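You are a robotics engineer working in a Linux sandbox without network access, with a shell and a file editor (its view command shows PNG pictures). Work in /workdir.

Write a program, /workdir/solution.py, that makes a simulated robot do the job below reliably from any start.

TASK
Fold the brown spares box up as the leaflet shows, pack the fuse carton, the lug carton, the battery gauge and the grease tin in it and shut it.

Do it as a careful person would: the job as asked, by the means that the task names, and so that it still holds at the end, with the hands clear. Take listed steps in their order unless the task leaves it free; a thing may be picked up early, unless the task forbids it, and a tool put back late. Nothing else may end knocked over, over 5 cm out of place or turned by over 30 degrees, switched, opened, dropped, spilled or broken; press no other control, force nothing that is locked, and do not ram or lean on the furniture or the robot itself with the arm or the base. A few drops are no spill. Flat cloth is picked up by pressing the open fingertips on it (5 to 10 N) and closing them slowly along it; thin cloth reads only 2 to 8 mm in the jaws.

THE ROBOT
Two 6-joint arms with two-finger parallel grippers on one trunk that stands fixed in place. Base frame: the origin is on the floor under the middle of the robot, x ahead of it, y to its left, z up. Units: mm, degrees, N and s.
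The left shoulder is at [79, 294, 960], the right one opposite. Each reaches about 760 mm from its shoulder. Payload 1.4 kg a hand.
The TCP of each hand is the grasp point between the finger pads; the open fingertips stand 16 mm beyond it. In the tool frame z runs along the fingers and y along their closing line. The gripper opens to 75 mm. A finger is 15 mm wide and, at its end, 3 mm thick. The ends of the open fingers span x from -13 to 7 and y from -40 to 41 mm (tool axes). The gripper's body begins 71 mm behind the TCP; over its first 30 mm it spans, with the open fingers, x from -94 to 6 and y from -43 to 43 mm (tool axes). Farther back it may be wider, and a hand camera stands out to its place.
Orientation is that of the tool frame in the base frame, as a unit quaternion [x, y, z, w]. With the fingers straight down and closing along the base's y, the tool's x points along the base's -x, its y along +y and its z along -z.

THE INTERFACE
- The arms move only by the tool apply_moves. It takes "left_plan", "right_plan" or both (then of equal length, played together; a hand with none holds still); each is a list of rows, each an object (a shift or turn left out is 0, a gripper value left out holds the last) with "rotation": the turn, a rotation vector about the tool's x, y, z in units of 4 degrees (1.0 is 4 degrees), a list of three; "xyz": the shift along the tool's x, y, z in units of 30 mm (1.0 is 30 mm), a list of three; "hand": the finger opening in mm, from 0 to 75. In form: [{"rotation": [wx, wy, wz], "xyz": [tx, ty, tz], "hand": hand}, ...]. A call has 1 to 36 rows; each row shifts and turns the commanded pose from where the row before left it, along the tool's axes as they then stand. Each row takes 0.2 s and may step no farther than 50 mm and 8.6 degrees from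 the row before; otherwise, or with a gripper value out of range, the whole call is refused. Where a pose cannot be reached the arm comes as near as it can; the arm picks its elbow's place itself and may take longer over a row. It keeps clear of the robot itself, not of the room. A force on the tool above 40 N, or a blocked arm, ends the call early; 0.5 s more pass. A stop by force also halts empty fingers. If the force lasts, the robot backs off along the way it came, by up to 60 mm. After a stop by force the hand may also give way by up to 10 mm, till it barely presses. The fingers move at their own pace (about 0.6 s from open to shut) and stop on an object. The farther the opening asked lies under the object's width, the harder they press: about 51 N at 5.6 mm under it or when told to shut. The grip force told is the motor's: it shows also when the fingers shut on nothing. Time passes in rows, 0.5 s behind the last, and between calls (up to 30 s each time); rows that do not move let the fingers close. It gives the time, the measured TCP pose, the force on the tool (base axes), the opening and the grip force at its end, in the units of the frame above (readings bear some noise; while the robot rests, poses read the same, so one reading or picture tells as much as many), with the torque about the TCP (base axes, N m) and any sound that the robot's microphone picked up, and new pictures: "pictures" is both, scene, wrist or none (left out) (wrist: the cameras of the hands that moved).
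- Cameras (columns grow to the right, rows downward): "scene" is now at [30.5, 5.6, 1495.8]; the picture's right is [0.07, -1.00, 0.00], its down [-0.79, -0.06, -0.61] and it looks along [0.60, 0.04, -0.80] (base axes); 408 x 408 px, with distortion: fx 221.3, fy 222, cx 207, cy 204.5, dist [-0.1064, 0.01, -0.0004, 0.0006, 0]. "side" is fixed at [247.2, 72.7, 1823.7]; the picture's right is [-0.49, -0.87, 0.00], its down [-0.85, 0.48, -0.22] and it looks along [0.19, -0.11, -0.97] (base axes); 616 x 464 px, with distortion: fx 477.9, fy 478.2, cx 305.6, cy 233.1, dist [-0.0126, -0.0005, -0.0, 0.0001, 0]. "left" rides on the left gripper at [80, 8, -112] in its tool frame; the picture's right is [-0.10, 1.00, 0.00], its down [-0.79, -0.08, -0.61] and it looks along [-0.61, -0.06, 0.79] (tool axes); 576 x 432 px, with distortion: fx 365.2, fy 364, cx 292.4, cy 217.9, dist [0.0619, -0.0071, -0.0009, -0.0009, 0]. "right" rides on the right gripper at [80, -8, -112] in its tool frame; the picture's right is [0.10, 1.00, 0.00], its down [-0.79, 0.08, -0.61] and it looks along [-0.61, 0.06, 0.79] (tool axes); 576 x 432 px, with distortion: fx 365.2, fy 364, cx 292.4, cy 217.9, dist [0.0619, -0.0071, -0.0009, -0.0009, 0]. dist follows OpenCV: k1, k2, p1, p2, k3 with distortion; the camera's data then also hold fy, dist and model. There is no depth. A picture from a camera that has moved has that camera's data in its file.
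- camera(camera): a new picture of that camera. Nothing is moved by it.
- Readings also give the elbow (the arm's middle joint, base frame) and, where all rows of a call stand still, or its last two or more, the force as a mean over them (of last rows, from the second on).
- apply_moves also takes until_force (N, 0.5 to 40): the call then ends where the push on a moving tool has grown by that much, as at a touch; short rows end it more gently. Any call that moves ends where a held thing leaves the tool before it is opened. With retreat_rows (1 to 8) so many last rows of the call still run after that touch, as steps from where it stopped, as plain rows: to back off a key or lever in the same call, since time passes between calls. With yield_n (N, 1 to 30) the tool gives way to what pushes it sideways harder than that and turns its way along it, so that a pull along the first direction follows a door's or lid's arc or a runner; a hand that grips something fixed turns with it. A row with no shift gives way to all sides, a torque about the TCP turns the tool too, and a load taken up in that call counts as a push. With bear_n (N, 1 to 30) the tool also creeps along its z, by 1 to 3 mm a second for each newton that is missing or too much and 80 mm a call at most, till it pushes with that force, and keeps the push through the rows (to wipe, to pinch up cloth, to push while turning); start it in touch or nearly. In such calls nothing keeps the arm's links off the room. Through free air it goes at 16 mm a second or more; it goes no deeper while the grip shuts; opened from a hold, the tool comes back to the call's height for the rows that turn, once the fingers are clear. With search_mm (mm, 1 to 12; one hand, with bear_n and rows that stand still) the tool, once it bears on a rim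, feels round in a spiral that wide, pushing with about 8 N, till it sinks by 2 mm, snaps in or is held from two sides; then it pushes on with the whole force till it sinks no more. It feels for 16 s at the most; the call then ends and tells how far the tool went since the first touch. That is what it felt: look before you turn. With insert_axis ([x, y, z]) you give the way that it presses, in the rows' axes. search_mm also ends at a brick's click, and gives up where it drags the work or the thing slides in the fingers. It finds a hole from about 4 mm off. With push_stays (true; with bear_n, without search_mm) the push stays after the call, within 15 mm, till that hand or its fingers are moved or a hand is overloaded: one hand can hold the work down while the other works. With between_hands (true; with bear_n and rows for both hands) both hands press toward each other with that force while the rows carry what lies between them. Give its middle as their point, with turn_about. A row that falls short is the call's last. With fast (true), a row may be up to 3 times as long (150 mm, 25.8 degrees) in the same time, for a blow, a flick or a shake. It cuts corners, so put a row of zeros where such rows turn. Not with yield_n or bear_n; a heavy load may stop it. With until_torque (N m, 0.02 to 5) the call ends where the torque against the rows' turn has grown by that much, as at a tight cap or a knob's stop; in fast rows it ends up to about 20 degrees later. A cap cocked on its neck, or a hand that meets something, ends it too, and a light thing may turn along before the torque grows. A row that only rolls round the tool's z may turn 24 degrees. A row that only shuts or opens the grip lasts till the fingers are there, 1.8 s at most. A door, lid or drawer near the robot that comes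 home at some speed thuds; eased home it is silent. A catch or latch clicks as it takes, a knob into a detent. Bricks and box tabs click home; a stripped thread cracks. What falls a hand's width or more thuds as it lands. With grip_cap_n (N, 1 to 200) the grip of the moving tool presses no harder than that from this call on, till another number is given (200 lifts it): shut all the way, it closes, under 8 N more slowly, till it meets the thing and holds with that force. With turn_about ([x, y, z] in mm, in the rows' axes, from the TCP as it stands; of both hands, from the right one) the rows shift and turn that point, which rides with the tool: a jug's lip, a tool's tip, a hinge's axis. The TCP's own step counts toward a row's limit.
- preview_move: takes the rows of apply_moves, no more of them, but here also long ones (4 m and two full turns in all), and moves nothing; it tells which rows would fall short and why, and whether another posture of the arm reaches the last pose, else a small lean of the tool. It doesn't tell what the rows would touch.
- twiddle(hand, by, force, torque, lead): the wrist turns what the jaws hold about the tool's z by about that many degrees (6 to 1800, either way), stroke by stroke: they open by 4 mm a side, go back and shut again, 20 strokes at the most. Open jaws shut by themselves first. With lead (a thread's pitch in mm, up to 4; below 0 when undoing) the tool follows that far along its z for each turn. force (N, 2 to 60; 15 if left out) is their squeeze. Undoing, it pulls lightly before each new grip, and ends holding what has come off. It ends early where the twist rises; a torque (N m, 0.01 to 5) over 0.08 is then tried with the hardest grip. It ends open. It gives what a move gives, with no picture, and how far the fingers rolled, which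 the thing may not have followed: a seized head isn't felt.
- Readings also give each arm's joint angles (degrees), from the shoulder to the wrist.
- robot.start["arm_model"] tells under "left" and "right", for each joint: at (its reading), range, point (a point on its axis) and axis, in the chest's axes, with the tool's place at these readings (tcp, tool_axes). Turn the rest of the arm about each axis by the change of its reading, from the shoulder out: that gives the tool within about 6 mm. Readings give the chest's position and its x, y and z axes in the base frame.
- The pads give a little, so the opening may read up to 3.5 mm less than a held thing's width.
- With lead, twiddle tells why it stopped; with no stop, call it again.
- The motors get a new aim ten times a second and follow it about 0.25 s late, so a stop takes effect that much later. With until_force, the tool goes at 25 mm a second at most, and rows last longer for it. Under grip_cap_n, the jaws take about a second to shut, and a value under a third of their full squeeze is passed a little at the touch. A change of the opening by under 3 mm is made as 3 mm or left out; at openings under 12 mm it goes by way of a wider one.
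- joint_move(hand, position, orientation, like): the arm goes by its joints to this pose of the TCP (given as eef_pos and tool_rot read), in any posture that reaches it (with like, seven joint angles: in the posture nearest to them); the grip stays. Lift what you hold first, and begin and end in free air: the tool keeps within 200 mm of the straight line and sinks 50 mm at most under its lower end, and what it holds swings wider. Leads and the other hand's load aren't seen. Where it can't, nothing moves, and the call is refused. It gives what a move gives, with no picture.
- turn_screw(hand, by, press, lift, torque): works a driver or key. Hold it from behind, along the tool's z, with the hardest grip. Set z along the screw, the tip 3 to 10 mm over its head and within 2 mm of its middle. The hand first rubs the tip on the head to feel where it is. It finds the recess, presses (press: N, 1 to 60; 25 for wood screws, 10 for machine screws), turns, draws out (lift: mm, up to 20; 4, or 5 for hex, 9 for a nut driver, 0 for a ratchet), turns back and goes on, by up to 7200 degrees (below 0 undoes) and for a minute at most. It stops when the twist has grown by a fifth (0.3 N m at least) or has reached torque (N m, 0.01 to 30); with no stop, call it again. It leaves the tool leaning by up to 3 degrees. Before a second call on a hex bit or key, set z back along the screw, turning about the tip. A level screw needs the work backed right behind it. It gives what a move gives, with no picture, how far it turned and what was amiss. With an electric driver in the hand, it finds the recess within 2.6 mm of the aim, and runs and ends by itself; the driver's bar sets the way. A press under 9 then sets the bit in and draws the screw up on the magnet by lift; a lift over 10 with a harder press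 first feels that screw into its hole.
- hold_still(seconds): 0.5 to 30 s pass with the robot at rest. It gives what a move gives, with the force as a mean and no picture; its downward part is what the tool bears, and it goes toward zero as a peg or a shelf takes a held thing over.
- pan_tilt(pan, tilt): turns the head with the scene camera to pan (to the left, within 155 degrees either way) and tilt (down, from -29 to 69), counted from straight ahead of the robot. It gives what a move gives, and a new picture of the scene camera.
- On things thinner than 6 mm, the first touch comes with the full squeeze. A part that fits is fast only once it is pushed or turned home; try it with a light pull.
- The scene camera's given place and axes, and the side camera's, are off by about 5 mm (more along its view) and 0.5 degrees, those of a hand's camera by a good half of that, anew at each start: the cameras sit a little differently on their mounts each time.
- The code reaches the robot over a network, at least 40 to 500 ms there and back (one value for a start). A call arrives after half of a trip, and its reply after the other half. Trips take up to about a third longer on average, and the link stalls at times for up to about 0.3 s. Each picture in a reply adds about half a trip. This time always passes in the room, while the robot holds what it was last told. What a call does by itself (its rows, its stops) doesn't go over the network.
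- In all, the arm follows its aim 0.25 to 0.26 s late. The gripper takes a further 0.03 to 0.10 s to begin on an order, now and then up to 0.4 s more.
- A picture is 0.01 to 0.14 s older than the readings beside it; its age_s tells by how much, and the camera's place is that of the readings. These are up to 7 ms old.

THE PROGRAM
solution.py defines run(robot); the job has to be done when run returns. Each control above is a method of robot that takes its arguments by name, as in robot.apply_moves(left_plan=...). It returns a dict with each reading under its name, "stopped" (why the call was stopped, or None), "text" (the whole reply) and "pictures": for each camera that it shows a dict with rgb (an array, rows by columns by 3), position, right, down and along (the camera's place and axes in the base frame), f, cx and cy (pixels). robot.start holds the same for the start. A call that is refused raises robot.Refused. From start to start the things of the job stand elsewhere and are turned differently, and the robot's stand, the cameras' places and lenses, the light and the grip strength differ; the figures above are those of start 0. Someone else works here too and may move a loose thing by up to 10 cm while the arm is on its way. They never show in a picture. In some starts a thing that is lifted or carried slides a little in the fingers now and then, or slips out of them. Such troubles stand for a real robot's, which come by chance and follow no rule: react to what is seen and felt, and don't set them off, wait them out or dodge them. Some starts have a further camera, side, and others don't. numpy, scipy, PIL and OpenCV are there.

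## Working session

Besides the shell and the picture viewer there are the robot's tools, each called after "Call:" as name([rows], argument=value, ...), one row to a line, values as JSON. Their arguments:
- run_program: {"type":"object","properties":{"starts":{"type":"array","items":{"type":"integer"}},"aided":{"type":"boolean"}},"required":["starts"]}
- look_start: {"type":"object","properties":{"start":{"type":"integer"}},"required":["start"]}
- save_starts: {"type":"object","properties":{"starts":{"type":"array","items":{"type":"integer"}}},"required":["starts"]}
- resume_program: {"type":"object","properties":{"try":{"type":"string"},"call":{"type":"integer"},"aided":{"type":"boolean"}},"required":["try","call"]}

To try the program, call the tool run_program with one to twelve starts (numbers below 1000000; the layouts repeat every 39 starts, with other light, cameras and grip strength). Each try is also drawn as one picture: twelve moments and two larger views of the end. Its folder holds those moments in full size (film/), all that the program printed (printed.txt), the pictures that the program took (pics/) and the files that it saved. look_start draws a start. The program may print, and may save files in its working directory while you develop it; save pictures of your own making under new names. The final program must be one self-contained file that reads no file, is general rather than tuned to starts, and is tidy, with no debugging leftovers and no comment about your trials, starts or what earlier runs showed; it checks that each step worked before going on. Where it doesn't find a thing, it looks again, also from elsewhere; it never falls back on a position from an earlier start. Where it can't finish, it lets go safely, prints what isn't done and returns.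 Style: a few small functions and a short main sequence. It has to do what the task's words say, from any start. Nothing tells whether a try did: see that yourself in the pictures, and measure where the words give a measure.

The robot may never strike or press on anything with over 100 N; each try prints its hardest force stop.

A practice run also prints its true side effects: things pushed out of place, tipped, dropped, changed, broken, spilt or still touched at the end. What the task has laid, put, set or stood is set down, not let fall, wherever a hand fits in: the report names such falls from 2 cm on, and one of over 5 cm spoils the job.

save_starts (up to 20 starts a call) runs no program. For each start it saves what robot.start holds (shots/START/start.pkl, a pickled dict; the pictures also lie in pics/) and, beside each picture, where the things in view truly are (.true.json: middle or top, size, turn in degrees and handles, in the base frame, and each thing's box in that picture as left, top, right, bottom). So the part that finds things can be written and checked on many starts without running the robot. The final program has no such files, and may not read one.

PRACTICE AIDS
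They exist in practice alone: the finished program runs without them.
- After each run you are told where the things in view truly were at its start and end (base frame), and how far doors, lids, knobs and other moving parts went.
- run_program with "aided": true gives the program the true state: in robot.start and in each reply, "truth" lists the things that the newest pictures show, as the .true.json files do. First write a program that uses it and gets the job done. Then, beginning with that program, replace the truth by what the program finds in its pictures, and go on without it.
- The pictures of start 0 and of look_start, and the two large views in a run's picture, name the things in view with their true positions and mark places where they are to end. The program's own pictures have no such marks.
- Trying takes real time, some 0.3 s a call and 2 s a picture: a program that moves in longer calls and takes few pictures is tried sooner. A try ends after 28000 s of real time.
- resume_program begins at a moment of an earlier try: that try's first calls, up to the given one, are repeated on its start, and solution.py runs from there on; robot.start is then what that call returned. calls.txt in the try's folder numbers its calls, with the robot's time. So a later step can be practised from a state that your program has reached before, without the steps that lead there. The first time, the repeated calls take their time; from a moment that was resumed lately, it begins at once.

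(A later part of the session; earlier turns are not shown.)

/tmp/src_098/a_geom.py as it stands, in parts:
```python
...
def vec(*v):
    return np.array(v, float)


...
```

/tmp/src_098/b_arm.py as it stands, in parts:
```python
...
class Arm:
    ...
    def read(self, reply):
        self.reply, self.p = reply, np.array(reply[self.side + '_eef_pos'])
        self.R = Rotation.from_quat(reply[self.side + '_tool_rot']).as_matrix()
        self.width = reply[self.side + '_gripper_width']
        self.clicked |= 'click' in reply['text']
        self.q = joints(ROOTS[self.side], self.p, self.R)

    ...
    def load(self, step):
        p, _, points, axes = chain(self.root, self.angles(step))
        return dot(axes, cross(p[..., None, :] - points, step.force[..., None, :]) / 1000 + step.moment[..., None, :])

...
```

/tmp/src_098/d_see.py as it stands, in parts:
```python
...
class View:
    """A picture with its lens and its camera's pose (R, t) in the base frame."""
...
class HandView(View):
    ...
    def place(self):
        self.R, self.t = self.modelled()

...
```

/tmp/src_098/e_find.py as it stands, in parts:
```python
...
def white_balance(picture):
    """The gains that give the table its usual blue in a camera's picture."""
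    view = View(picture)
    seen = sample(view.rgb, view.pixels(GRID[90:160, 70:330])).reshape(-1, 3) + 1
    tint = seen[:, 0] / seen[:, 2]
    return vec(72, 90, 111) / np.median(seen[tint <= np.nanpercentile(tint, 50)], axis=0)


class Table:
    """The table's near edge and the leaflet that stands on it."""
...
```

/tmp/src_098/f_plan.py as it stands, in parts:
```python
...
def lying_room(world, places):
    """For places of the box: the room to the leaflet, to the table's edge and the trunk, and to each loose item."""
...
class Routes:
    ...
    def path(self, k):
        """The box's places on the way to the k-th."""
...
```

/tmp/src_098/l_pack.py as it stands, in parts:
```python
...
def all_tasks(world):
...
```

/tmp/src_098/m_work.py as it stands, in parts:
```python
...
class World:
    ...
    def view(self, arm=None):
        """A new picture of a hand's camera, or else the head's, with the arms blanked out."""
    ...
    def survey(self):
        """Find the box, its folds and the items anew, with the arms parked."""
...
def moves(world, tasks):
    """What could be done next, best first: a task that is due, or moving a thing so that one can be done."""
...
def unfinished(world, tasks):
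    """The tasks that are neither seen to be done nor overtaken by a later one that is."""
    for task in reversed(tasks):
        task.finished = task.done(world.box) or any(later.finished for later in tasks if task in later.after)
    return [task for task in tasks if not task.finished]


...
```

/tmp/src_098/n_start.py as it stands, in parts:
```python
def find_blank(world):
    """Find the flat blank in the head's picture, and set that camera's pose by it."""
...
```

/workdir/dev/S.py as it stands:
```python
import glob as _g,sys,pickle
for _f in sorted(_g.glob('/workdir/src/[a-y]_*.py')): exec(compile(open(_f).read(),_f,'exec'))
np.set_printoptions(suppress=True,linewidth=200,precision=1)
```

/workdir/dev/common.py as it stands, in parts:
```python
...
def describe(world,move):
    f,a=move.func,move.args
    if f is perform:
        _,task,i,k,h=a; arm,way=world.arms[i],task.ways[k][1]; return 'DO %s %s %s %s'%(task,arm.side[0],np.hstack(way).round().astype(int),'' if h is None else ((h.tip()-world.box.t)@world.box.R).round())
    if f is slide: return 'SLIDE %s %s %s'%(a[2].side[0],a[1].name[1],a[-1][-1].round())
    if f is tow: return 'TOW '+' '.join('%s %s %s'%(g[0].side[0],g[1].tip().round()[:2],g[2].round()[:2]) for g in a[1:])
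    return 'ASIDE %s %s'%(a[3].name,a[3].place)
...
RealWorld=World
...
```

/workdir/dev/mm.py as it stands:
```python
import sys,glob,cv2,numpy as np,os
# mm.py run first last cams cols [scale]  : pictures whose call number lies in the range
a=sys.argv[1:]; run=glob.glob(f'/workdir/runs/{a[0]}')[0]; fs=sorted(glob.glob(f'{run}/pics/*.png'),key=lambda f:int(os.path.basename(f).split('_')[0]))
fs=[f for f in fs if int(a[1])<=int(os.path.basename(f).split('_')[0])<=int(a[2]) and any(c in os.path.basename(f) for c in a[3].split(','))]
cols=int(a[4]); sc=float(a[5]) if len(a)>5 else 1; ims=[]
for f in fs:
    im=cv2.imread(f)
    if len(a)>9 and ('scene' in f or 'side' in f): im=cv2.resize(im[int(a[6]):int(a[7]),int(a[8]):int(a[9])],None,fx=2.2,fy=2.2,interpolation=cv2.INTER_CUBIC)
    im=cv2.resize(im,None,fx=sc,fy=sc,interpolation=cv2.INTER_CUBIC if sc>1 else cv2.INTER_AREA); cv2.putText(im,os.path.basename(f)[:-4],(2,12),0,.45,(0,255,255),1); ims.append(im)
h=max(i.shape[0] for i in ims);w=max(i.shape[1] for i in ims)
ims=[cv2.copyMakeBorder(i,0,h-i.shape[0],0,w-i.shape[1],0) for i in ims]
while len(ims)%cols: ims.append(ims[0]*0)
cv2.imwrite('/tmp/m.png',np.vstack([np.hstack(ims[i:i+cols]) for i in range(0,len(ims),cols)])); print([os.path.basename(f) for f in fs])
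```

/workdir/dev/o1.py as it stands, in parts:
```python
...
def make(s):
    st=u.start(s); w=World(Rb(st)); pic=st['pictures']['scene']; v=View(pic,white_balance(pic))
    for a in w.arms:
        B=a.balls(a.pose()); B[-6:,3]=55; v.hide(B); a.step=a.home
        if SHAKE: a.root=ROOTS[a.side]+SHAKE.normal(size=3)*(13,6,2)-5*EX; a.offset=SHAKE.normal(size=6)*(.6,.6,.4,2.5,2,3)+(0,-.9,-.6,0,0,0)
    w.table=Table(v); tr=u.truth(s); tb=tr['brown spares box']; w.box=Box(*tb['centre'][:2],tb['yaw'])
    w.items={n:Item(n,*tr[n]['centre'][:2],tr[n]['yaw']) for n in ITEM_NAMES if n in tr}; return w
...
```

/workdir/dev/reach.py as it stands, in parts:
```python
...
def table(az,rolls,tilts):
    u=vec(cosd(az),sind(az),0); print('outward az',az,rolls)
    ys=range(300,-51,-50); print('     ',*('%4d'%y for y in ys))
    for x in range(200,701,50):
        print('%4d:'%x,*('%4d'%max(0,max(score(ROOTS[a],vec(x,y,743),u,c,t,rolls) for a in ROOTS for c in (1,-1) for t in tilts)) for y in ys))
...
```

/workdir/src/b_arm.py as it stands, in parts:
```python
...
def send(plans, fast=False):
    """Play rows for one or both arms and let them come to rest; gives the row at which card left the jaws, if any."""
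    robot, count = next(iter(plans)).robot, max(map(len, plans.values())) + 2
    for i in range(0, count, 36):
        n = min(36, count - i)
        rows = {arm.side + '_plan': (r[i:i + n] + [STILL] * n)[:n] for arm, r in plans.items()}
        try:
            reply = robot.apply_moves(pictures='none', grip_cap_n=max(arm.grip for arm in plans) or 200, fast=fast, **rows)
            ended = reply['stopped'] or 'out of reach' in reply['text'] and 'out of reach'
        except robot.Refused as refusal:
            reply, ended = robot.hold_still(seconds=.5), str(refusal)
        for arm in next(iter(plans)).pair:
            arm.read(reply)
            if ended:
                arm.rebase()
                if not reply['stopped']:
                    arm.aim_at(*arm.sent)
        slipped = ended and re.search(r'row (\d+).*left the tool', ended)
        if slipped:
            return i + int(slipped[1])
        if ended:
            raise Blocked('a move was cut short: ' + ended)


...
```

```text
truly, at the end (base frame, mm): brown spares box middle [326.0, -57.0, 741.0], turned -30.0 degrees; fuse carton middle [304.0, -15.0, 752.0], turned -121.0 degrees; brown spares box inside top [327.0, -55.0, 743.0], turned -30.0 degrees; lug carton middle [376.0, -45.0, 753.0], turned 60.0 degrees; battery gauge middle [283.0, -69.0, 753.0], turned -30.0 degrees; grease tin middle [350.0, -97.0, 752.0], turned -126.0 degrees; brown spares box wall top middle [290.0, -121.0, 790.0], turned to 81.7 degrees (shut 90.0, open 0.0); brown spares box front wall middle [288.0, -124.0, 766.0], turned to 89.5 degrees (shut 90.0, open 0.0); brown spares box inner wall middle [291.0, -117.0, 767.0], turned to 97.4 degrees (shut 90.0, open 0.0); brown spares box lid flap middle [294.0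, -113.0, 763.0], turned to 84.6 degrees (shut 90.0, open 0.0); brown spares box right side middle [410.0, -105.0, 766.0], turned to 89.7 degrees (shut 90.0, open 0.0); brown spares box right lid wing middle [409.0, -99.0, 768.0], turned to 88.6 degrees (shut 90.0, open 0.0); brown spares box left front ear middle [231.0, -87.0, 765.0], turned to 89.6 degrees (shut 90.0, open 0.0); brown spares box lid middle [330.0, -51.0, 786.0], turned to 95.1 degrees (shut 90.0, open 0.0); brown spares box left back ear middle [303.0, 41.0, 765.0], turned to 89.5 degrees (shut 90.0, open 0.0)
truly, parts that move: brown spares box right front ear turns from 90 (shut) to 0 (open) degrees: -0 at the start, -39.2 to 154.5 on the way, 89.9 at the end; brown spares box back wall turns from 90 (shut) to 0 (open) degrees: -0 at the start, -2 to 90.6 on the way, 87.5 at the end; brown spares box right side turns from 90 (shut) to 0 (open) degrees: 0 at the start, 0 to 151.4 on the way, 89.7 at the end; brown spares box lid turns from 90 (shut) to 0 (open) degrees: -0 at the start, -0.3 to 95.1 on the way, 95.1 at the end; brown spares box front wall turns from 90 (shut) to 0 (open) degrees: -0 at the start, -1.2 to 90.6 on the way, 89.5 at the end; brown spares box wall top turns from 90 (shut) to 0 (open) degrees: -0 at the start, -0.1 to 98.2 on the way, 81.7 at the end; brown spares box inner wall turns from 90 (shut) to 0 (open) degrees: -0 at the start, -0.9 to 119.9 on the way, 97.4 at the end; brown spares box right lid wing turns from 90 (shut) to 0 (open) degrees: 0 at the start, 0 to 156.5 on the way, 88.6 at the end
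The box is folded, packed and shut.

start 107: the program ran to its end; ended at 1852 s after 758 calls; force stops 0; side effects: none; picture: runs/098_start107/film.png
truly, at the start (base frame, mm): brown spares box middle [418.0, 68.0, 741.0], turned 165.0 degrees; fuse carton middle [353.0, 467.0, 749.0], turned 36.0 degrees; brown spares box inside top [418.0, 66.0, 743.0], turned 165.0 degrees; lug carton middle [565.0, 408.0, 750.0], turned 29.0 degrees; battery gauge middle [593.0, -176.0, 750.0], turned -140.0 degrees; grease tin middle [473.0, -332.0, 749.0], turned -37.0 degrees; brown spares box right front ear middle [328.0, 198.0, 741.0], turned to -0.0 degrees (shut 90.0, open 0.0); brown spares box right side middle [302.0, 99.0, 741.0], turned to 0.0 degrees (shut 90.0, open 0.0); brown spares box front wall middle [444.0, 165.0, 741.0], turned to -0.0 degrees (shut 90.0, open 0.0); brown spares box wall top middle [452.0, 191.0, 741.0], turned to -0.0 degrees (shut 90.0, open 0.0); brown spares box inner wall middle [459.0, 217.0, 741.0], turned to -0.0 degrees (shut 90.0, open 0.0); brown spares box right back ear middle [276.0, 2.0, 741.0], turned to 0.0 degrees (shut 90.0, open 0.0); brown spares box left front ear middle [561.0, 135.0, 741.0], turned to -0.0 degrees (shut 90.0, open 0.0); brown spares box back wall middle [392.0, -30.0, 741.0], turned to -0.0 degrees (shut 90.0, open 0.0); brown spares box lid flap middle [344.0, -210.0, 741.0], turned to 0.0 degrees (shut 90.0, open 0.0); brown spares box left side middle [535.0, 36.0, 741.0], turned to 0.0 degrees (shut 90.0, open 0.0)
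truly, at the end (base frame, mm): brown spares box middle [386.0, 31.0, 741.0], turned 175.0 degrees; fuse carton middle [421.0, -8.0, 752.0], turned -95.0 degrees; brown spares box inside top [385.0, 29.0, 743.0], turned 175.0 degrees; lug carton middle [344.0, -3.0, 753.0], turned -95.0 degrees; battery gauge middle [419.0, 55.0, 753.0], turned -5.0 degrees; grease tin middle [349.0, 63.0, 752.0], turned 48.0 degrees; brown spares box wall top middle [392.0, 104.0, 790.0], turned to 79.6 degrees (shut 90.0, open 0.0); brown spares box right front ear middle [325.0, 110.0, 765.0], turned to 89.6 degrees (shut 90.0, open 0.0); brown spares box front wall middle [392.0, 107.0, 766.0], turned to 89.5 degrees (shut 90.0, open 0.0); brown spares box inner wall middle [392.0, 100.0, 767.0], turned to 99.4 degrees (shut 90.0, open 0.0); brown spares box lid flap middle [391.0, 95.0, 763.0], turned to 84.6 degrees (shut 90.0, open 0.0); brown spares box left front ear middle [459.0, 98.0, 766.0], turned to 89.6 degrees (shut 90.0, open 0.0); brown spares box lid middle [385.0, 23.0, 786.0], turned to 95.1 degrees (shut 90.0, open 0.0); brown spares box right side middle [290.0, 39.0, 766.0], turned to 90.2 degrees (shut 90.0, open 0.0); brown spares box right lid wing middle [294.0, 34.0, 768.0], turned to 92.3 degrees (shut 90.0, open 0.0); brown spares box back wall middle [379.0, -47.0, 766.0], turned to 87.5 degrees (shut 90.0, open 0.0)
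truly, parts that move: brown spares box right front ear turns from 90 (shut) to 0 (open) degrees: -0 at the start, -52.7 to 153.6 on the way, 89.6 at the end; brown spares box right side turns from 90 (shut) to 0 (open) degrees: 0 at the start, 0 to 154.9 on the way, 90.2 at the end; brown spares box front wall turns from 90 (shut) to 0 (open) degrees: -0 at the start, -0.3 to 90.6 on the way, 89.5 at the end; brown spares box wall top turns from 90 (shut) to 0 (open) degrees: -0 at the start, -0 to 98.1 on the way, 79.6 at the end; brown spares box inner wall turns from 90 (shut) to 0 (open) degrees: -0 at the start, -0.7 to 120 on the way, 99.4 at the end; brown spares box right back ear turns from 90 (shut) to 0 (open) degrees: 0 at the start, -53.1 to 153 on the way, 89.4 at the end; brown spares box left front ear turns from 90 (shut) to 0 (open) degrees: -0 at the start, -50.7 to 154 on the way, 89.6 at the end; brown spares box back wall turns from 90 (shut) to 0 (open) degrees: -0 at the start, -1.8 to 90.5 on the way, 87.5 at the end
The box is folded, packed and shut.

start 108: the program ran to its end; ended at 1935 s after 738 calls; force stops 0; side effects: none; picture: runs/098_start108/film.png
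truly, at the start (base frame, mm): brown spares box middle [401.0, 118.0, 741.0], turned 140.0 degrees; fuse carton middle [422.0, 456.0, 749.0], turned -131.0 degrees; brown spares box inside top [400.0, 117.0, 743.0], turned 140.0 degrees; lug carton middle [594.0, 386.0, 750.0], turned 14.0 degrees; battery gauge middle [421.0, -231.0, 750.0], turned 108.0 degrees; grease tin middle [583.0, -252.0, 749.0], turned 35.0 degrees; brown spares box lid middle [275.0, -33.0, 741.0], turned to -0.0 degrees (shut 90.0, open 0.0); brown spares box lid flap middle [217.0, -103.0, 741.0], turned to 0.0 degrees (shut 90.0, open 0.0); brown spares box left lid wing middle [358.0, -106.0, 741.0], turned to 0.0 degrees (shut 90.0, open 0.0); brown spares box back wall middle [336.0, 41.0, 741.0], turned to -0.0 degrees (shut 90.0, open 0.0); brown spares box right lid wing middle [188.0, 35.0, 741.0], turned to 0.0 degrees (shut 90.0, open 0.0); brown spares box right side middle [308.0, 195.0, 741.0], turned to 0.0 degrees (shut 90.0, open 0.0); brown spares box right front ear middle [374.0, 274.0, 741.0], turned to -0.0 degrees (shut 90.0, open 0.0); brown spares box left back ear middle [429.0, -36.0, 741.0], turned to 0.0 degrees (shut 90.0, open 0.0); brown spares box right back ear middle [244.0, 118.0, 741.0], turned to 0.0 degrees (shut 90.0, open 0.0); brown spares box front wall middle [465.0, 196.0, 741.0], turned to -0.0 degrees (shut 90.0, open 0.0)
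truly, at the end (base frame, mm): brown spares box middle [398.0, -1.0, 741.0], turned 173.0 degrees; fuse carton middle [427.0, -30.0, 752.0], turned 83.0 degrees; brown spares box inside top [398.0, -3.0, 743.0], turned 173.0 degrees; lug carton middle [350.0, -27.0, 753.0], turned -98.0 degrees; battery gauge middle [435.0, 27.0, 753.0], turned -7.0 degrees; grease tin middle [362.0, 30.0, 752.0], turned -2.0 degrees; brown spares box wall top middle [407.0, 72.0, 790.0], turned to 82.0 degrees (shut 90.0, open 0.0); brown spares box right front ear middle [340.0, 80.0, 765.0], turned to 89.6 degrees (shut 90.0, open 0.0); brown spares box front wall middle [407.0, 75.0, 766.0], turned to 89.5 degrees (shut 90.0, open 0.0); brown spares box back wall middle [389.0, -78.0, 766.0], turned to 87.5 degrees (shut 90.0, open 0.0); brown spares box inner wall middle [406.0, 68.0, 767.0], turned to 97.8 degrees (shut 90.0, open 0.0); brown spares box lid flap middle [406.0, 64.0, 763.0], turned to 83.6 degrees (shut 90.0, open 0.0); brown spares box right back ear middle [320.0, -66.0, 765.0], turned to 89.4 degrees (shut 90.0, open 0.0); brown spares box left back ear middle [458.0, -82.0, 766.0], turned to 89.4 degrees (shut 90.0, open 0.0); brown spares box left front ear middle [474.0, 64.0, 766.0], turned to 89.6 degrees (shut 90.0, open 0.0)
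truly, parts that move: brown spares box lid turns from 90 (shut) to 0 (open) degrees: -0 at the start, -0.4 to 95.1 on the way, 95.1 at the end; brown spares box lid flap turns from 90 (shut) to 0 (open) degrees: 0 at the start, 0 to 100.4 on the way, 83.6 at the end; brown spares box left lid wing turns from 90 (shut) to 0 (open) degrees: 0 at the start, 0 to 157.9 on the way, 92.4 at the end; brown spares box back wall turns from 90 (shut) to 0 (open) degrees: -0 at the start, -1.8 to 90.5 on the way, 87.5 at the end; brown spares box right lid wing turns from 90 (shut) to 0 (open) degrees: 0 at the start, 0 to 156.7 on the way, 90.9 at the end; brown spares box right side turns from 90 (shut) to 0 (open) degrees: 0 at the start, 0 to 154 on the way, 90.1 at the end; brown spares box right front ear turns from 90 (shut) to 0 (open) degrees: -0 at the start, -56 to 154 on the way, 89.6 at the end; brown spares box left back ear turns from 90 (shut) to 0 (open) degrees: 0 at the start, -53.2 to 153.6 on the way, 89.4 at the end
The box is folded, packed and shut.

start 109: the program ran to its end; ended at 1852 s after 761 calls; force stops 2, the hardest at 40 N; side effects: none; picture: runs/098_start109/film.png
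truly, at the start (base frame, mm): brown spares box middle [507.0, 116.0, 741.0], turned -176.0 degrees; fuse carton middle [374.0, 384.0, 749.0], turned -87.0 degrees; brown spares box inside top [507.0, 114.0, 743.0], turned -176.0 degrees; lug carton middle [449.0, 391.0, 750.0], turned -102.0 degrees; battery gauge middle [367.0, -271.0, 750.0], turned -100.0 degrees; grease tin middle [459.0, -280.0, 749.0], turned -168.0 degrees; brown spares box right back ear middle [394.0, 7.0, 741.0], turned to 0.0 degrees (shut 90.0, open 0.0); brown spares box right lid wing middle [411.0, -91.0, 741.0], turned to 0.0 degrees (shut 90.0, open 0.0); brown spares box right front ear middle [379.0, 209.0, 741.0], turned to -0.0 degrees (shut 90.0, open 0.0); brown spares box right side middle [387.0, 107.0, 741.0], turned to 0.0 degrees (shut 90.0, open 0.0); brown spares box inner wall middle [496.0, 271.0, 741.0], turned to 0.0 degrees (shut 90.0, open 0.0); brown spares box wall top middle [498.0, 244.0, 741.0], turned to -0.0 degrees (shut 90.0, open 0.0); brown spares box front wall middle [500.0, 216.0, 741.0], turned to -0.0 degrees (shut 90.0, open 0.0); brown spares box back wall middle [514.0, 15.0, 741.0], turned to -0.0 degrees (shut 90.0, open 0.0); brown spares box lid middle [521.0, -80.0, 741.0], turned to 0.0 degrees (shut 90.0, open 0.0); brown spares box lid flap middle [528.0, -171.0, 741.0], turned to 0.0 degrees (shut 90.0, open 0.0)
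truly, at the end (base frame, mm): brown spares box middle [385.0, -20.0, 741.0], turned 6.0 degrees; fuse carton middle [343.0, 9.0, 752.0], turned 97.0 degrees; brown spares box inside top [385.0, -19.0, 743.0], turned 6.0 degrees; lug carton middle [418.0, 17.0, 753.0], turned 96.0 degrees; battery gauge middle [355.0, -56.0, 753.0], turned 5.0 degrees; grease tin middle [426.0, -40.0, 752.0], turned -73.0 degrees; brown spares box wall top middle [393.0, -93.0, 790.0], turned to 81.0 degrees (shut 90.0, open 0.0); brown spares box left front ear middle [326.0, -100.0, 765.0], turned to 89.6 degrees (shut 90.0, open 0.0); brown spares box front wall middle [393.0, -97.0, 766.0], turned to 89.5 degrees (shut 90.0, open 0.0); brown spares box inner wall middle [393.0, -90.0, 767.0], turned to 98.0 degrees (shut 90.0, open 0.0); brown spares box lid flap middle [392.0, -85.0, 763.0], turned to 84.7 degrees (shut 90.0, open 0.0); brown spares box back wall middle [377.0, 57.0, 766.0], turned to 87.6 degrees (shut 90.0, open 0.0); brown spares box left back ear middle [309.0, 45.0, 765.0], turned to 90.4 degrees (shut 90.0, open 0.0); brown spares box right back ear middle [447.0, 59.0, 766.0], turned to 91.0 degrees (shut 90.0, open 0.0); brown spares box left side middle [289.0, -31.0, 766.0], turned to 90.4 degrees (shut 90.0, open 0.0)
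truly, parts that move: brown spares box right back ear turns from 90 (shut) to 0 (open) degrees: 0 at the start, -50.8 to 153.8 on the way, 91 at the end; brown spares box right lid wing turns from 90 (shut) to 0 (open) degrees: 0 at the start, 0 to 157.1 on the way, 92.3 at the end; brown spares box right front ear turns from 90 (shut) to 0 (open) degrees: -0 at the start, -50.4 to 154.3 on the way, 89.6 at the end; brown spares box right side turns from 90 (shut) to 0 (open) degrees: 0 at the start, 0 to 154.4 on the way, 89.7 at the end; brown spares box inner wall turns from 90 (shut) to 0 (open) degrees: 0 at the start, -0.4 to 119.9 on the way, 98 at the end; brown spares box wall top turns from 90 (shut) to 0 (open) degrees: -0 at the start, -0 to 98.2 on the way, 81 at the end; brown spares box front wall turns from 90 (shut) to 0 (open) degrees: -0 at the start, -0.2 to 90.6 on the way, 89.5 at the end; brown spares box back wall turns from 90 (shut) to 0 (open) degrees: -0 at the start, -2.7 to 90.6 on the way, 87.6 at the end
Trying again: a move was cut short: stopped in row 4 (right hand): the force on the tool passed its limit at 40 N (the readings are from after the stop); the commanded pose is now the measured one
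Trying again: a move was cut short: stopped in row 2 (left hand): the force on the tool passed its limit at 40 N (the readings are from after the stop); the commanded pose is now the measured one
Trying again: the battery gauge is not in the fingers
The box is folded, packed and shut.
```

```bash
cd /workdir; cat src/f_plan.py
```

```text
# ---------------------------------------------------------------- planning: which arm, which way, and where the box has to lie

PRESS_TILTS, PRESS_TURNS = map(np.array, zip(*(
    (tilt, frame(turned(az * EZ) @ vec(sind(tilt), 0, -cosd(tilt)), turned(roll * EZ) @ EX))
    for tilt in (0, 15, 30, 45) for az in range(0, 360, 45 if tilt else 360) for roll in range(0, 360, 45))))
ENOUGH, AMPLE = 5, 18


class Task:
    """One thing to do to the box. Its ways are (cost, way); path gives a way's key steps; result, the angles after it.

    It builds on the tasks in after, and merely lets those in behind go first.
    The hand may meet the panels in touches; those in drives move on ahead of the wrist."""
    touches, drives, after, behind, hold, held, result = (), [], (), (), 0, None, {}
    tried, barred, tries, finished = (), (), 8, False

    def ready(self):
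        return all(task.finished for task in (*self.after, *self.behind))

    def costs(self):
        """What each arm and way costs; one that was tried before costs more."""
        return np.array([[cost + 4 * self.tried.count((i, k)) for k, (cost, _) in enumerate(self.ways)] for i in (0, 1)])

    def swept(self, box):
        """The box as it comes nearest to the hand that holds it down."""
        return box

    def limits(self, world, places):
        """The most room that each place, arm and way can have, for the sake of what else is to be done."""
        return 30

    def footing(self, way):
        """Points of the box frame that have to lie on the table."""
        return [(0, 0)]


def arm_room(world, arm, steps, hand=HAND_OUTLINE, items=None):
    """How far an arm keeps from its joints' limits, its trunk, the other arm and the things on the table at each step."""
    balls, items = arm.balls(steps, hand), world.item_balls() if items is None else items
    low = np.where(balls[..., 3] > 14, balls[..., 2] - balls[..., 3] - (balls[..., 3] > 25) * 15, np.inf).min(-1)
    aims, spring = arm.aims(steps), arm.load(steps) / STIFFNESS
    give = norm(chain(arm.root, arm.angles(steps) + spring)[0] - steps.p)
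    return least(2 * joint_margin(aims) + 2, 2 * joint_margin(aims - spring) + 4, (118 - give) / 2.5, trunk_gap(balls) - 18,
                 trunk_gap(arm_balls(chain(ROOTS[arm.side], aims), steps.opening, hand)) - 12,
                 3 * (low - TABLE) + 3, world.table.leaflet_gap(balls) - 10, 2 * gap(balls, items) + 10,
                 gap(balls, world.other(arm).parked) - 30, 30)


def placed(places, points, free=False):
    """Box frame points, or free vectors, for each of many places (x, y, yaw) of the box."""
    moved = np.einsum('pij,...j->p...i', turned(places[:, 2:] * EZ), points)
    return moved if free else moved + (places * (1, 1, 0)).reshape((-1,) + (1,) * (points.ndim - 1) + (3,))


def unplaced(places, balls):
    """Each place's set of balls in the frame of the box that lies there."""
    return with_radii((balls[..., :3] - (places * (1, 1, 0))[:, None]) @ turned(places[:, 2:] * EZ), balls[..., 3])


def way_rooms(world, task, places):
    """The room that each place, arm and way leaves for a task."""
    box, ready = world.box.moved(0, 0, 0), task.ready()
    steps = stack([stack(task.path(box, way)) for _, way in task.ways])
    fixed = 3 * box.gap(hand_balls(*steps.parts[:3]), task.touches).min(-1) + 12 if ready else 30
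    footing = placed(places, np.array([[(x, y, 0) for x, y in task.footing(way)] for _, way in task.ways]))
    fixed = np.minimum(fixed, footing[..., 0].min(-1) - world.table.edge)
    steps = Step(placed(places, steps.p), placed(places, steps.R.swapaxes(-1, -2), True).swapaxes(-1, -2),
                 np.broadcast_to(steps.opening, (len(places),) + steps.opening.shape),
                 placed(places, steps.force, True), placed(places, steps.moment, True))
    rooms = np.full((len(places), 2, len(task.ways)), -99.)
    for i, arm in enumerate(world.arms):
        near = np.nonzero((fixed > 0) & (joint_margin(arm.angles(steps)).min(-1) > -3))
        if len(near[0]):
            wrist = arm.balls(steps[near], HAND_OUTLINE)[:, :, len(HAND_OUTLINE):].reshape(len(near[0]), -1, 4)
            rooms[:, i][near] = least(fixed[near], arm_room(world, arm, steps[near]).min(-1),
                                      2 * box.gap(unplaced(places[near[0]], wrist), box.flat() + task.drives))
    for i, k, place, reach in task.barred:
        rooms[slide_length(place, places) < reach, i, k] = -99
    return np.minimum(rooms, task.limits(world, places))


def presses(world, arm, box, tips, force, items=None):
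    """Steps with which a shut hand can press on these points, their room and their cost."""
    spot, turn = np.indices((len(tips), len(PRESS_TURNS))).reshape(2, -1)
    R, force = PRESS_TURNS[turn], np.tile(-force * EZ, (len(spot), 1))
    steps = Step(tips[spot] - R @ TIP, R, 0. * spot, force, cross(R @ TIP, force) / 1000)
    near = (joint_margin(arm.angles(steps)) > 0) & (tips[spot, 0] > world.table.edge + 12)
    steps, cost = steps[near], (.15 * PRESS_TILTS[turn] + .5 * spot)[near]
    return steps, least(arm_room(world, arm, steps, items=items), arm_room(world, arm, steps.but(60 * EZ), items=items),
                        2 * box.gap(arm.balls(steps)[:, ::2], box.flat())), cost


def apart(arm, steps, other, other_steps):
    """The room between two arms, as they stand and as they are aimed."""
    return np.minimum(gap(arm.balls(steps), other.balls(other_steps)) - 12,
                      gap(arm.aimed_balls(steps), other.aimed_balls(other_steps)) - 20)


def best_hold(world, box, task, arm, way):
    """The best step for the other hand to hold the box down with, and its room."""
    holder, path = world.other(arm), stack(task.path(box, way)[:task.held])
    swept = task.swept(box)
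    steps, room, cost = presses(world, holder, swept, box.spots(task.holds(box, way)), task.hold)
    room = np.minimum(room, gap(holder.balls(steps, HAND_OUTLINE), arm.balls(path, HAND_OUTLINE)) - 25)
    best = np.argsort(cost - room)[:25]
    if not len(best):
        return None, -99
    room = least(room[best], apart(holder, steps[best], arm, path), 2 * swept.gap(holder.balls(steps[best]), swept.flat()))
    if task.held:
        room = least(room, *(apart(holder, steps[best].back(d), arm, path[-1:]) for d in (0, 55)))
    k = np.argmax(room - cost[best] * (room > ENOUGH))
    return steps[best[k]], room[k]


def best_plan(world, box, task, need):
    """The numbers of the arm and the way, and the other hand's hold, to do a task where this box lies; or None."""
    rooms = way_rooms(world, task, vec(*box.place)[None])[0]
    order = np.argsort((task.costs() - rooms).ravel())
    for i, k in [ik for ik in zip(*np.unravel_index(order, rooms.shape)) if rooms[ik] >= need][:4]:
        hold, room = best_hold(world, box, task, world.arms[i], task.ways[k][1]) if task.hold else (None, need)
        if room >= need:
            return i, k, hold


def lying_room(world, places):
    """For places of the box: the room to the leaflet, to the table's edge and the trunk, and to each loose item."""
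    box = world.box.moved(0, 0, 0)
    corners = placed(places, box.corners())
    weight = placed(places, np.average([box.outline(n).mean(0) for n in PANELS], 0, [AREAS[n] for n in PANELS]))
    firm = least(weight[:, 0] - 45, places[:, 0] - 55) - world.table.edge
    clear = np.minimum(norm(corners[..., :2]).min(-1) - 130, trunk_gap(with_radii(corners, 20)))
    return (world.table.leaflet_gap(with_radii(corners, 25)), np.minimum(firm, clear),
            box.gap(unplaced(places, world.item_balls())[:, :, None]))


def slide_length(start, places):
    change = places - start
    return np.hypot(norm(change[..., :2]), 4 * wrap(change[..., 2]))


def open_places(world):
    """Places where the box can lie, and how many ways each leaves to take it by a side; a flat blank is hard to turn."""
    box, edge, shift = world.box, world.table.edge, world.rng.uniform(0, 1, 2) * (20, 40)
    places = np.array(list(itertools.product(np.arange(max(edge + 55, 250), min(edge + 340, 620), 20) + shift[0],
                                             np.arange(-320, 300, 40) + shift[1],
                                             box.yaw + (np.arange(0, 360, 15) if handles(box) else np.arange(-30, 31, 15)))))
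    places = places[np.minimum(*lying_room(world, places)[:2]) > 0]
    grips = [(way_rooms(world, handle, places) > ENOUGH + 6).sum((1, 2)) for handle in handles(box)]
    grips = sum(grips) if grips else np.where(places[:, 2] == box.yaw, 9, .05)
    return places[grips > 0], grips[grips > 0]


class Routes:
    """The shortest ways to slide the box to the open places, round loose items where that can be done."""

    def __init__(self, world):
        places, grips = open_places(world)
        self.places = np.vstack([world.box.place, *world.heading, places])
        steps, self.items = slide_length(self.places[:, None], self.places), lying_room(world, self.places)[2]
        tolls = 4 * (self.items < 0).sum(1) + np.r_[[1] * (1 + len(world.heading)), 1 + 3 / grips]
        near = steps < 95
        near[0] = steps[0] < np.sort(steps[0])[:8][-1] + 40
        self.far, self.previous = dijkstra((steps + 1) * tolls * near, indices=0, return_predecessors=True)

    def path(self, k):
        """The box's places on the way to the k-th."""
        stops = [k]
        while stops[-1] > 0:
            stops.append(self.previous[stops[-1]])
        stops = self.places[stops[::-1]]
        stops[:, 2] = np.unwrap(stops[:, 2], period=360)
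        gone = np.r_[0, slide_length(stops[:-1], stops[1:]).cumsum()]
        path = np.transpose([np.interp(np.linspace(0, gone[-1], int(gone[-1] / 35) + 3), gone, part) for part in stops.T])
        for _ in range(2):
            path[1:-1] = (path[:-2] + path[1:-1] + path[2:]) / 3
        return path


def good_places(world, tasks, routes):
    """The numbers of the places where a task that is due can be done, those that suit most tasks first."""
    box, places = world.box, routes.places
    rooms = np.array([way_rooms(world, task, places).max((1, 2)) for task in tasks])
    ready = np.array([task.ready() for task in tasks])
    score = np.where(ready, 1, .4) @ np.interp(rooms, (ENOUGH, AMPLE, 30), (0, 1, 1.1))
    score -= 1.2 * (routes.items < 40).sum(1) + np.minimum(routes.far, 9000) / 650
    for need, count in ((AMPLE, 25), (ENOUGH + 4, 120)):
        fresh = (rooms[ready] >= need).any(0) & (routes.far > 0) & (routes.far < np.inf)
        for _ in range(min(count, fresh.sum())):
            k = np.argmax(score + 99 * fresh)
            if fresh[k] and any(best_plan(world, box.moved(*places[k]), task, need * .7)
                                for task, room in zip(tasks, rooms[:, k]) if room >= need and task.ready()):
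                yield k
                fresh &= slide_length(places[k], places) > 110
            fresh[k] = False
```

View /workdir/runs/098_start103/film.png

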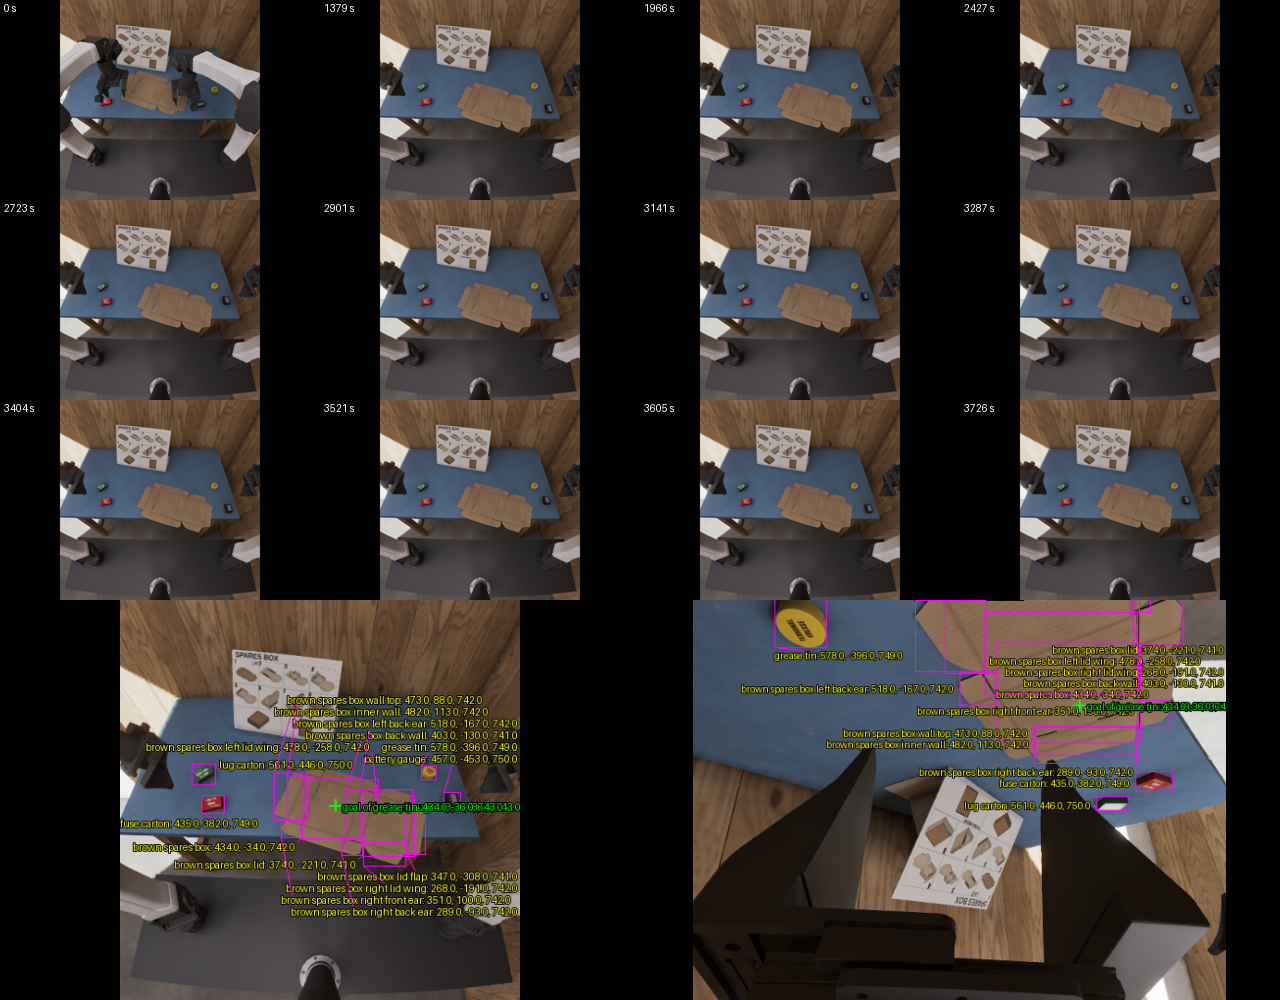

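```bash
cd /workdir; ls runs/098_start103/pics/*.png | wc -l; awk '{print $1,$2,$4}' runs/098_start103/calls.txt | sed -n '55,140p' | tr '\n' ';' | sed 's/apply_moves/m/g; s/camera/c/g'; ls runs/098_start103/pics/*.png | xargs -n1 basename | sort -n | sed -n '25,75p' | tr '\n' ' '
```

```text
515
55 150.3 m;56 152.4 m;57 152.5 c;58 156.8 m;59 156.9 c;60 165.4 m;61 167.2 m;62 167.2 c;63 172.6 m;64 175.6 c;65 175.8 c;66 175.9 c;67 175.9 c;68 187.4 m;69 187.4 c;70 189.3 m;71 191.4 m;72 195.4 m;73 198.0 m;74 204.2 m;75 206.9 m;76 208.3 m;77 209.7 m;78 211.0 m;79 213.4 m;80 217.4 m;81 217.4 c;82 217.5 c;83 217.6 c;84 223.3 m;85 223.6 c;86 225.5 m;87 227.4 m;88 235.2 m;89 238.0 m;90 244.3 m;91 244.4 c;92 244.5 c;93 244.6 c;94 254.7 m;95 254.8 c;96 257.3 m;97 259.5 m;98 263.2 m;99 265.8 m;100 273.6 m;101 278.8 m;102 281.6 m;103 282.9 m;104 284.3 m;105 285.7 m;106 288.0 m;107 295.8 m;108 297.2 m;109 297.2 c;110 297.4 c;111 297.4 c;112 302.2 m;113 302.2 c;114 304.1 m;115 306.3 m;116 310.1 m;117 312.7 m;118 314.6 m;119 317.4 m;120 318.8 m;121 320.1 m;122 321.5 m;123 323.9 m;124 327.5 m;125 327.5 c;126 327.6 c;127 327.7 c;128 332.1 m;129 332.2 c;130 334.0 m;131 336.2 m;132 340.0 m;133 342.6 m;134 343.9 m;135 346.7 m;136 348.1 m;137 349.4 m;138 350.8 m;139 353.2 m;140 356.8 m;054_right.png 056_right.png 059_right.png 061_right.png 064_right.png 066_right.png 069_right.png 073_right.png 075_right.png 079_right.png 081_scene.png 082_scene.png 083_left.png 084_right.png 087_right.png 101_scene.png 102_left.png 103_right.png 105_left.png 112_scene.png 113_left.png 114_right.png 116_right.png 133_scene.png 134_left.png 135_right.png 137_right.png 150_scene.png 151_left.png 152_right.png 154_right.png 167_scene.png 168_left.png 169_right.png 171_right.png 184_scene.png 185_left.png 186_right.png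 188_right.png 201_scene.png 202_left.png 203_right.png 205_right.png 218_scene.png 219_left.png 220_right.png 222_right.png 235_scene.png 236_left.png 237_right.png 239_right.png 
```

```bash
cd /workdir; python3 dev/mm.py 098_start103 101 290 right 6 .5
```

```text
['103_right.png', '114_right.png', '116_right.png', '135_right.png', '137_right.png', '152_right.png', '154_right.png', '169_right.png', '171_right.png', '186_right.png', '188_right.png', '203_right.png', '205_right.png', '220_right.png', '222_right.png', '237_right.png', '239_right.png', '254_right.png', '256_right.png', '271_right.png', '273_right.png', '289_right.png']
```

View /tmp/m.png

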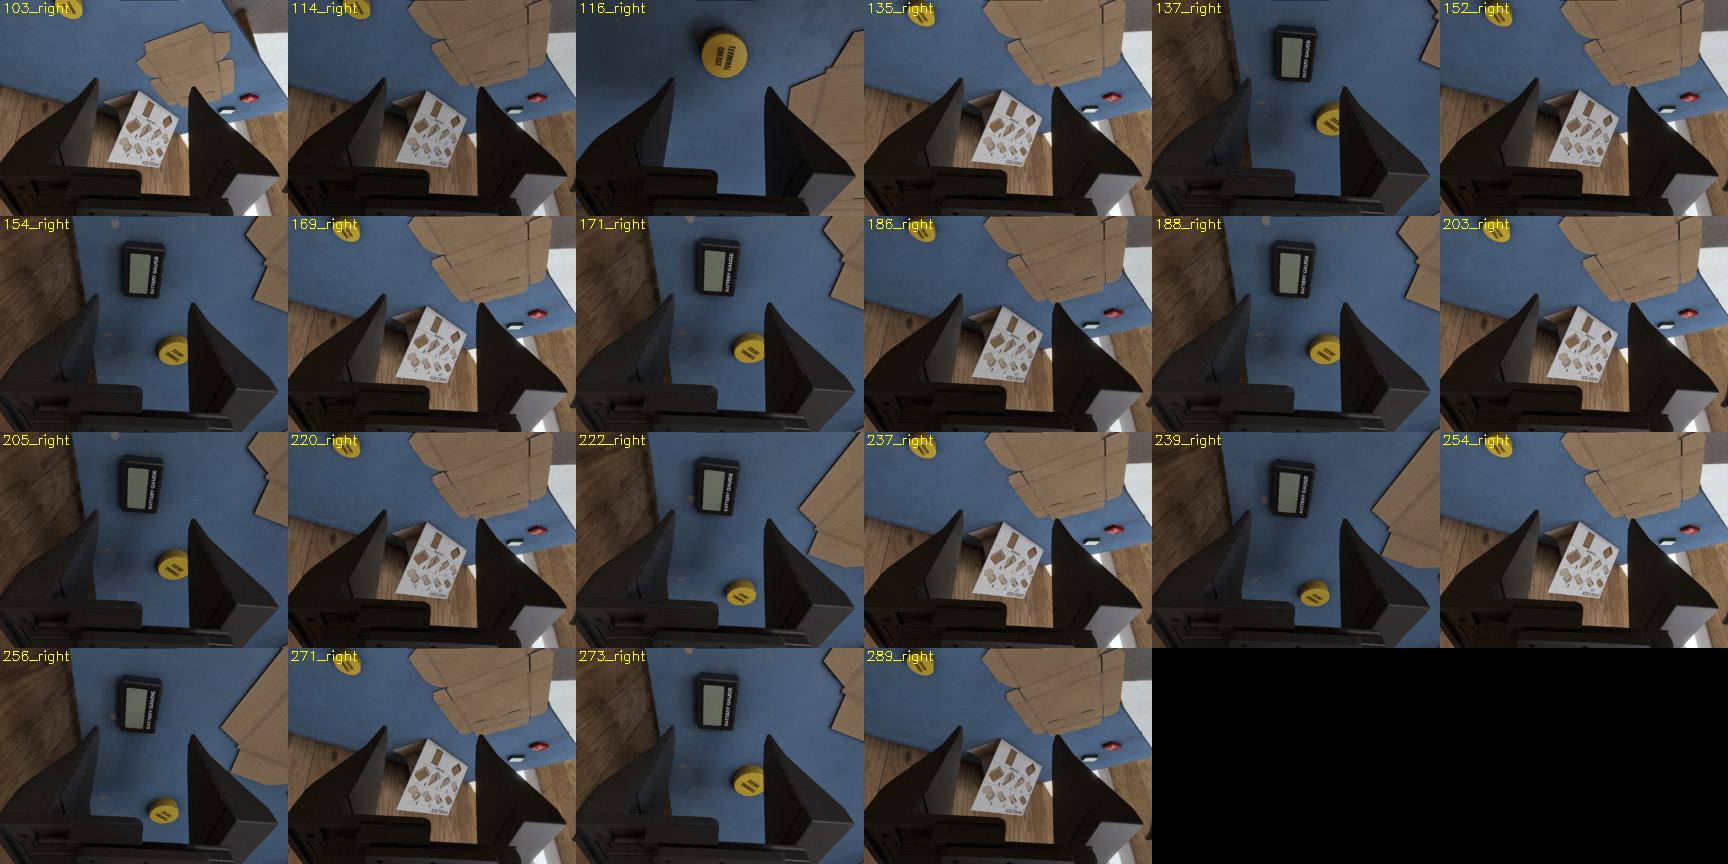

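```bash
cd /workdir; ls runs/098_start103/pics/*scene.png | xargs -n1 basename | sort -n | head -5 | tr '\n' ' '; sed -n '/^def free_cells/,/^$/p' src/*.py; cd dev; cat > e2.py <<'E'
exec(open('o1.py').read().split("if __name__")[0])
import json,glob,os
D='/workdir/runs/098_start103/pics/'
def picture(n):
    j=json.load(open(D+'%03d_scene.json'%n)); j['rgb']=cv2.imread(D+'%03d_scene.png'%n)[...,::-1].copy(); return j
ns=sorted(int(os.path.basename(f).split('_')[0]) for f in glob.glob(D+'*scene.png'))
w=make(25); w.auto=False
for a in w.arms: a.pose=lambda a=a:a.home
cur=[ns[0] if ns[0] else ns[1]]
shoot=lambda r,c:picture(cur[0])
w.view=lambda arm=None:RealWorld.view(w); w.views=lambda:[w.view()]
w.gains=white_balance(picture(cur[0])); w.table=Table(View(picture(cur[0]),w.gains)); find_blank(w); w.items={}
print(w.box.place,w.table.edge)
T=all_tasks(w)
for n in [n for n in ns if n>81][:12]:
    cur[0]=n; RealWorld.survey(w); P=unfinished(w,T); m=next(filter(None,moves(w,P)),None)
    print(n,vec(*w.box.place).round(),[i.place.round() for i in w.items.values()][2:],describe(w,m),w.heading,w.heading and lying_room(w,np.array(w.heading))[2].round())
E
OMP_NUM_THREADS=1 python3 e2.py
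```

```text
000_scene.png 002_scene.png 003_scene.png 004_scene.png 045_scene.png def free_cells(view, table, items):
    """The cells with nothing round them but bare table and these items."""
    bare = (sample(view.brown, view.pixels(GRID)) < -.035) | (gap(with_radii(GRID, 10)[:, :, None], items) < 0)
    bare &= table.before_leaflet(GRID - 10 * EX)
    return cv2.blur(bare.astype(np.float32), (23, 23), borderType=cv2.BORDER_CONSTANT) > .985

(np.float64(549.5644591567211), np.float64(121.8142286217205), np.float64(159.6435139162533)) 322.0
82 [549. 122. 160.] [array([ 418., -254.,  -76.]), array([ 538., -384.,    0.])] ASIDE battery gauge [ 480. -448.    0.] [array([389.7, -69.2, 159.6])] [[222. 323. -38.  70.]]
101 [549. 122. 160.] [array([ 479., -448.,    0.]), array([ 537., -383.,    0.])] TOW l [505.  90.] [-159. -191.] [] []
112 [429. -27. 162.] [array([ 479., -448.,   -0.]), array([ 537., -382.,    0.])] TOW l [444.  20.] [-48. 146.] r [ 361. -237.] [ 21. 134.] [] []
133 [428. -27. 162.] [array([ 479., -448.,   -1.]), array([ 570., -389.,    0.])] TOW l [444.  20.] [ 42. -77.] r [ 361. -237.] [-75.  -2.] [] []
150 [428. -28. 162.] [array([ 449., -444.,    0.]), array([ 571., -388.,    0.])] ASIDE battery gauge [ 512. -448.   30.] [array([387.9, -82.6, 162.2])] [[239. 338.  29.  89.]]
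167 [428. -27. 162.] [array([ 450., -445.,   -0.]), array([ 570., -388.,    0.])] ASIDE battery gauge [ 512. -448.   30.] [array([387.9, -82.6, 162.2])] [[238. 338.  30.  89.]]
184 [428. -27. 162.] [array([ 450., -445.,   -0.]), array([ 570., -387.,    0.])] ASIDE battery gauge [ 512. -448.   30.] [array([387.9, -82.6, 162.2])] [[239. 338.  30.  89.]]
201 [428. -28. 162.] [array([ 451., -446.,   -1.]), array([ 570., -390.,    0.])] ASIDE battery gauge [ 512. -448.   30.] [array([387.9, -82.6, 162.2])] [[239. 338.  31.  89.]]
218 [428. -27. 162.] [array([ 387., -446.,    1.]), array([ 571., -388.,    0.])] ASIDE battery gauge [ 512. -448.   30.] [array([387.9, -82.6, 162.2])] [[238. 338.  -0.  89.]]
235 [428. -28. 162.] [array([ 388., -443.,    1.]), array([ 570., -389.,    0.])] ASIDE battery gauge [ 512. -448.   30.] [array([387.9, -82.6, 162.2])] [[239. 338.  -3.  89.]]
252 [428. -27. 162.] [array([ 386., -446.,    1.]), array([ 570., -389.,    0.])] ASIDE battery gauge [ 512. -448.   30.] [array([387.9, -82.6, 162.2])] [[239. 338.  -1.  89.]]
269 [428. -27. 162.] [array([ 453., -445.,   -1.]), array([ 571., -389.,    0.])] ASIDE battery gauge [ 512. -448.   30.] [array([387.9, -82.6, 162.2])] [[239. 338.  30.  90.]]
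```

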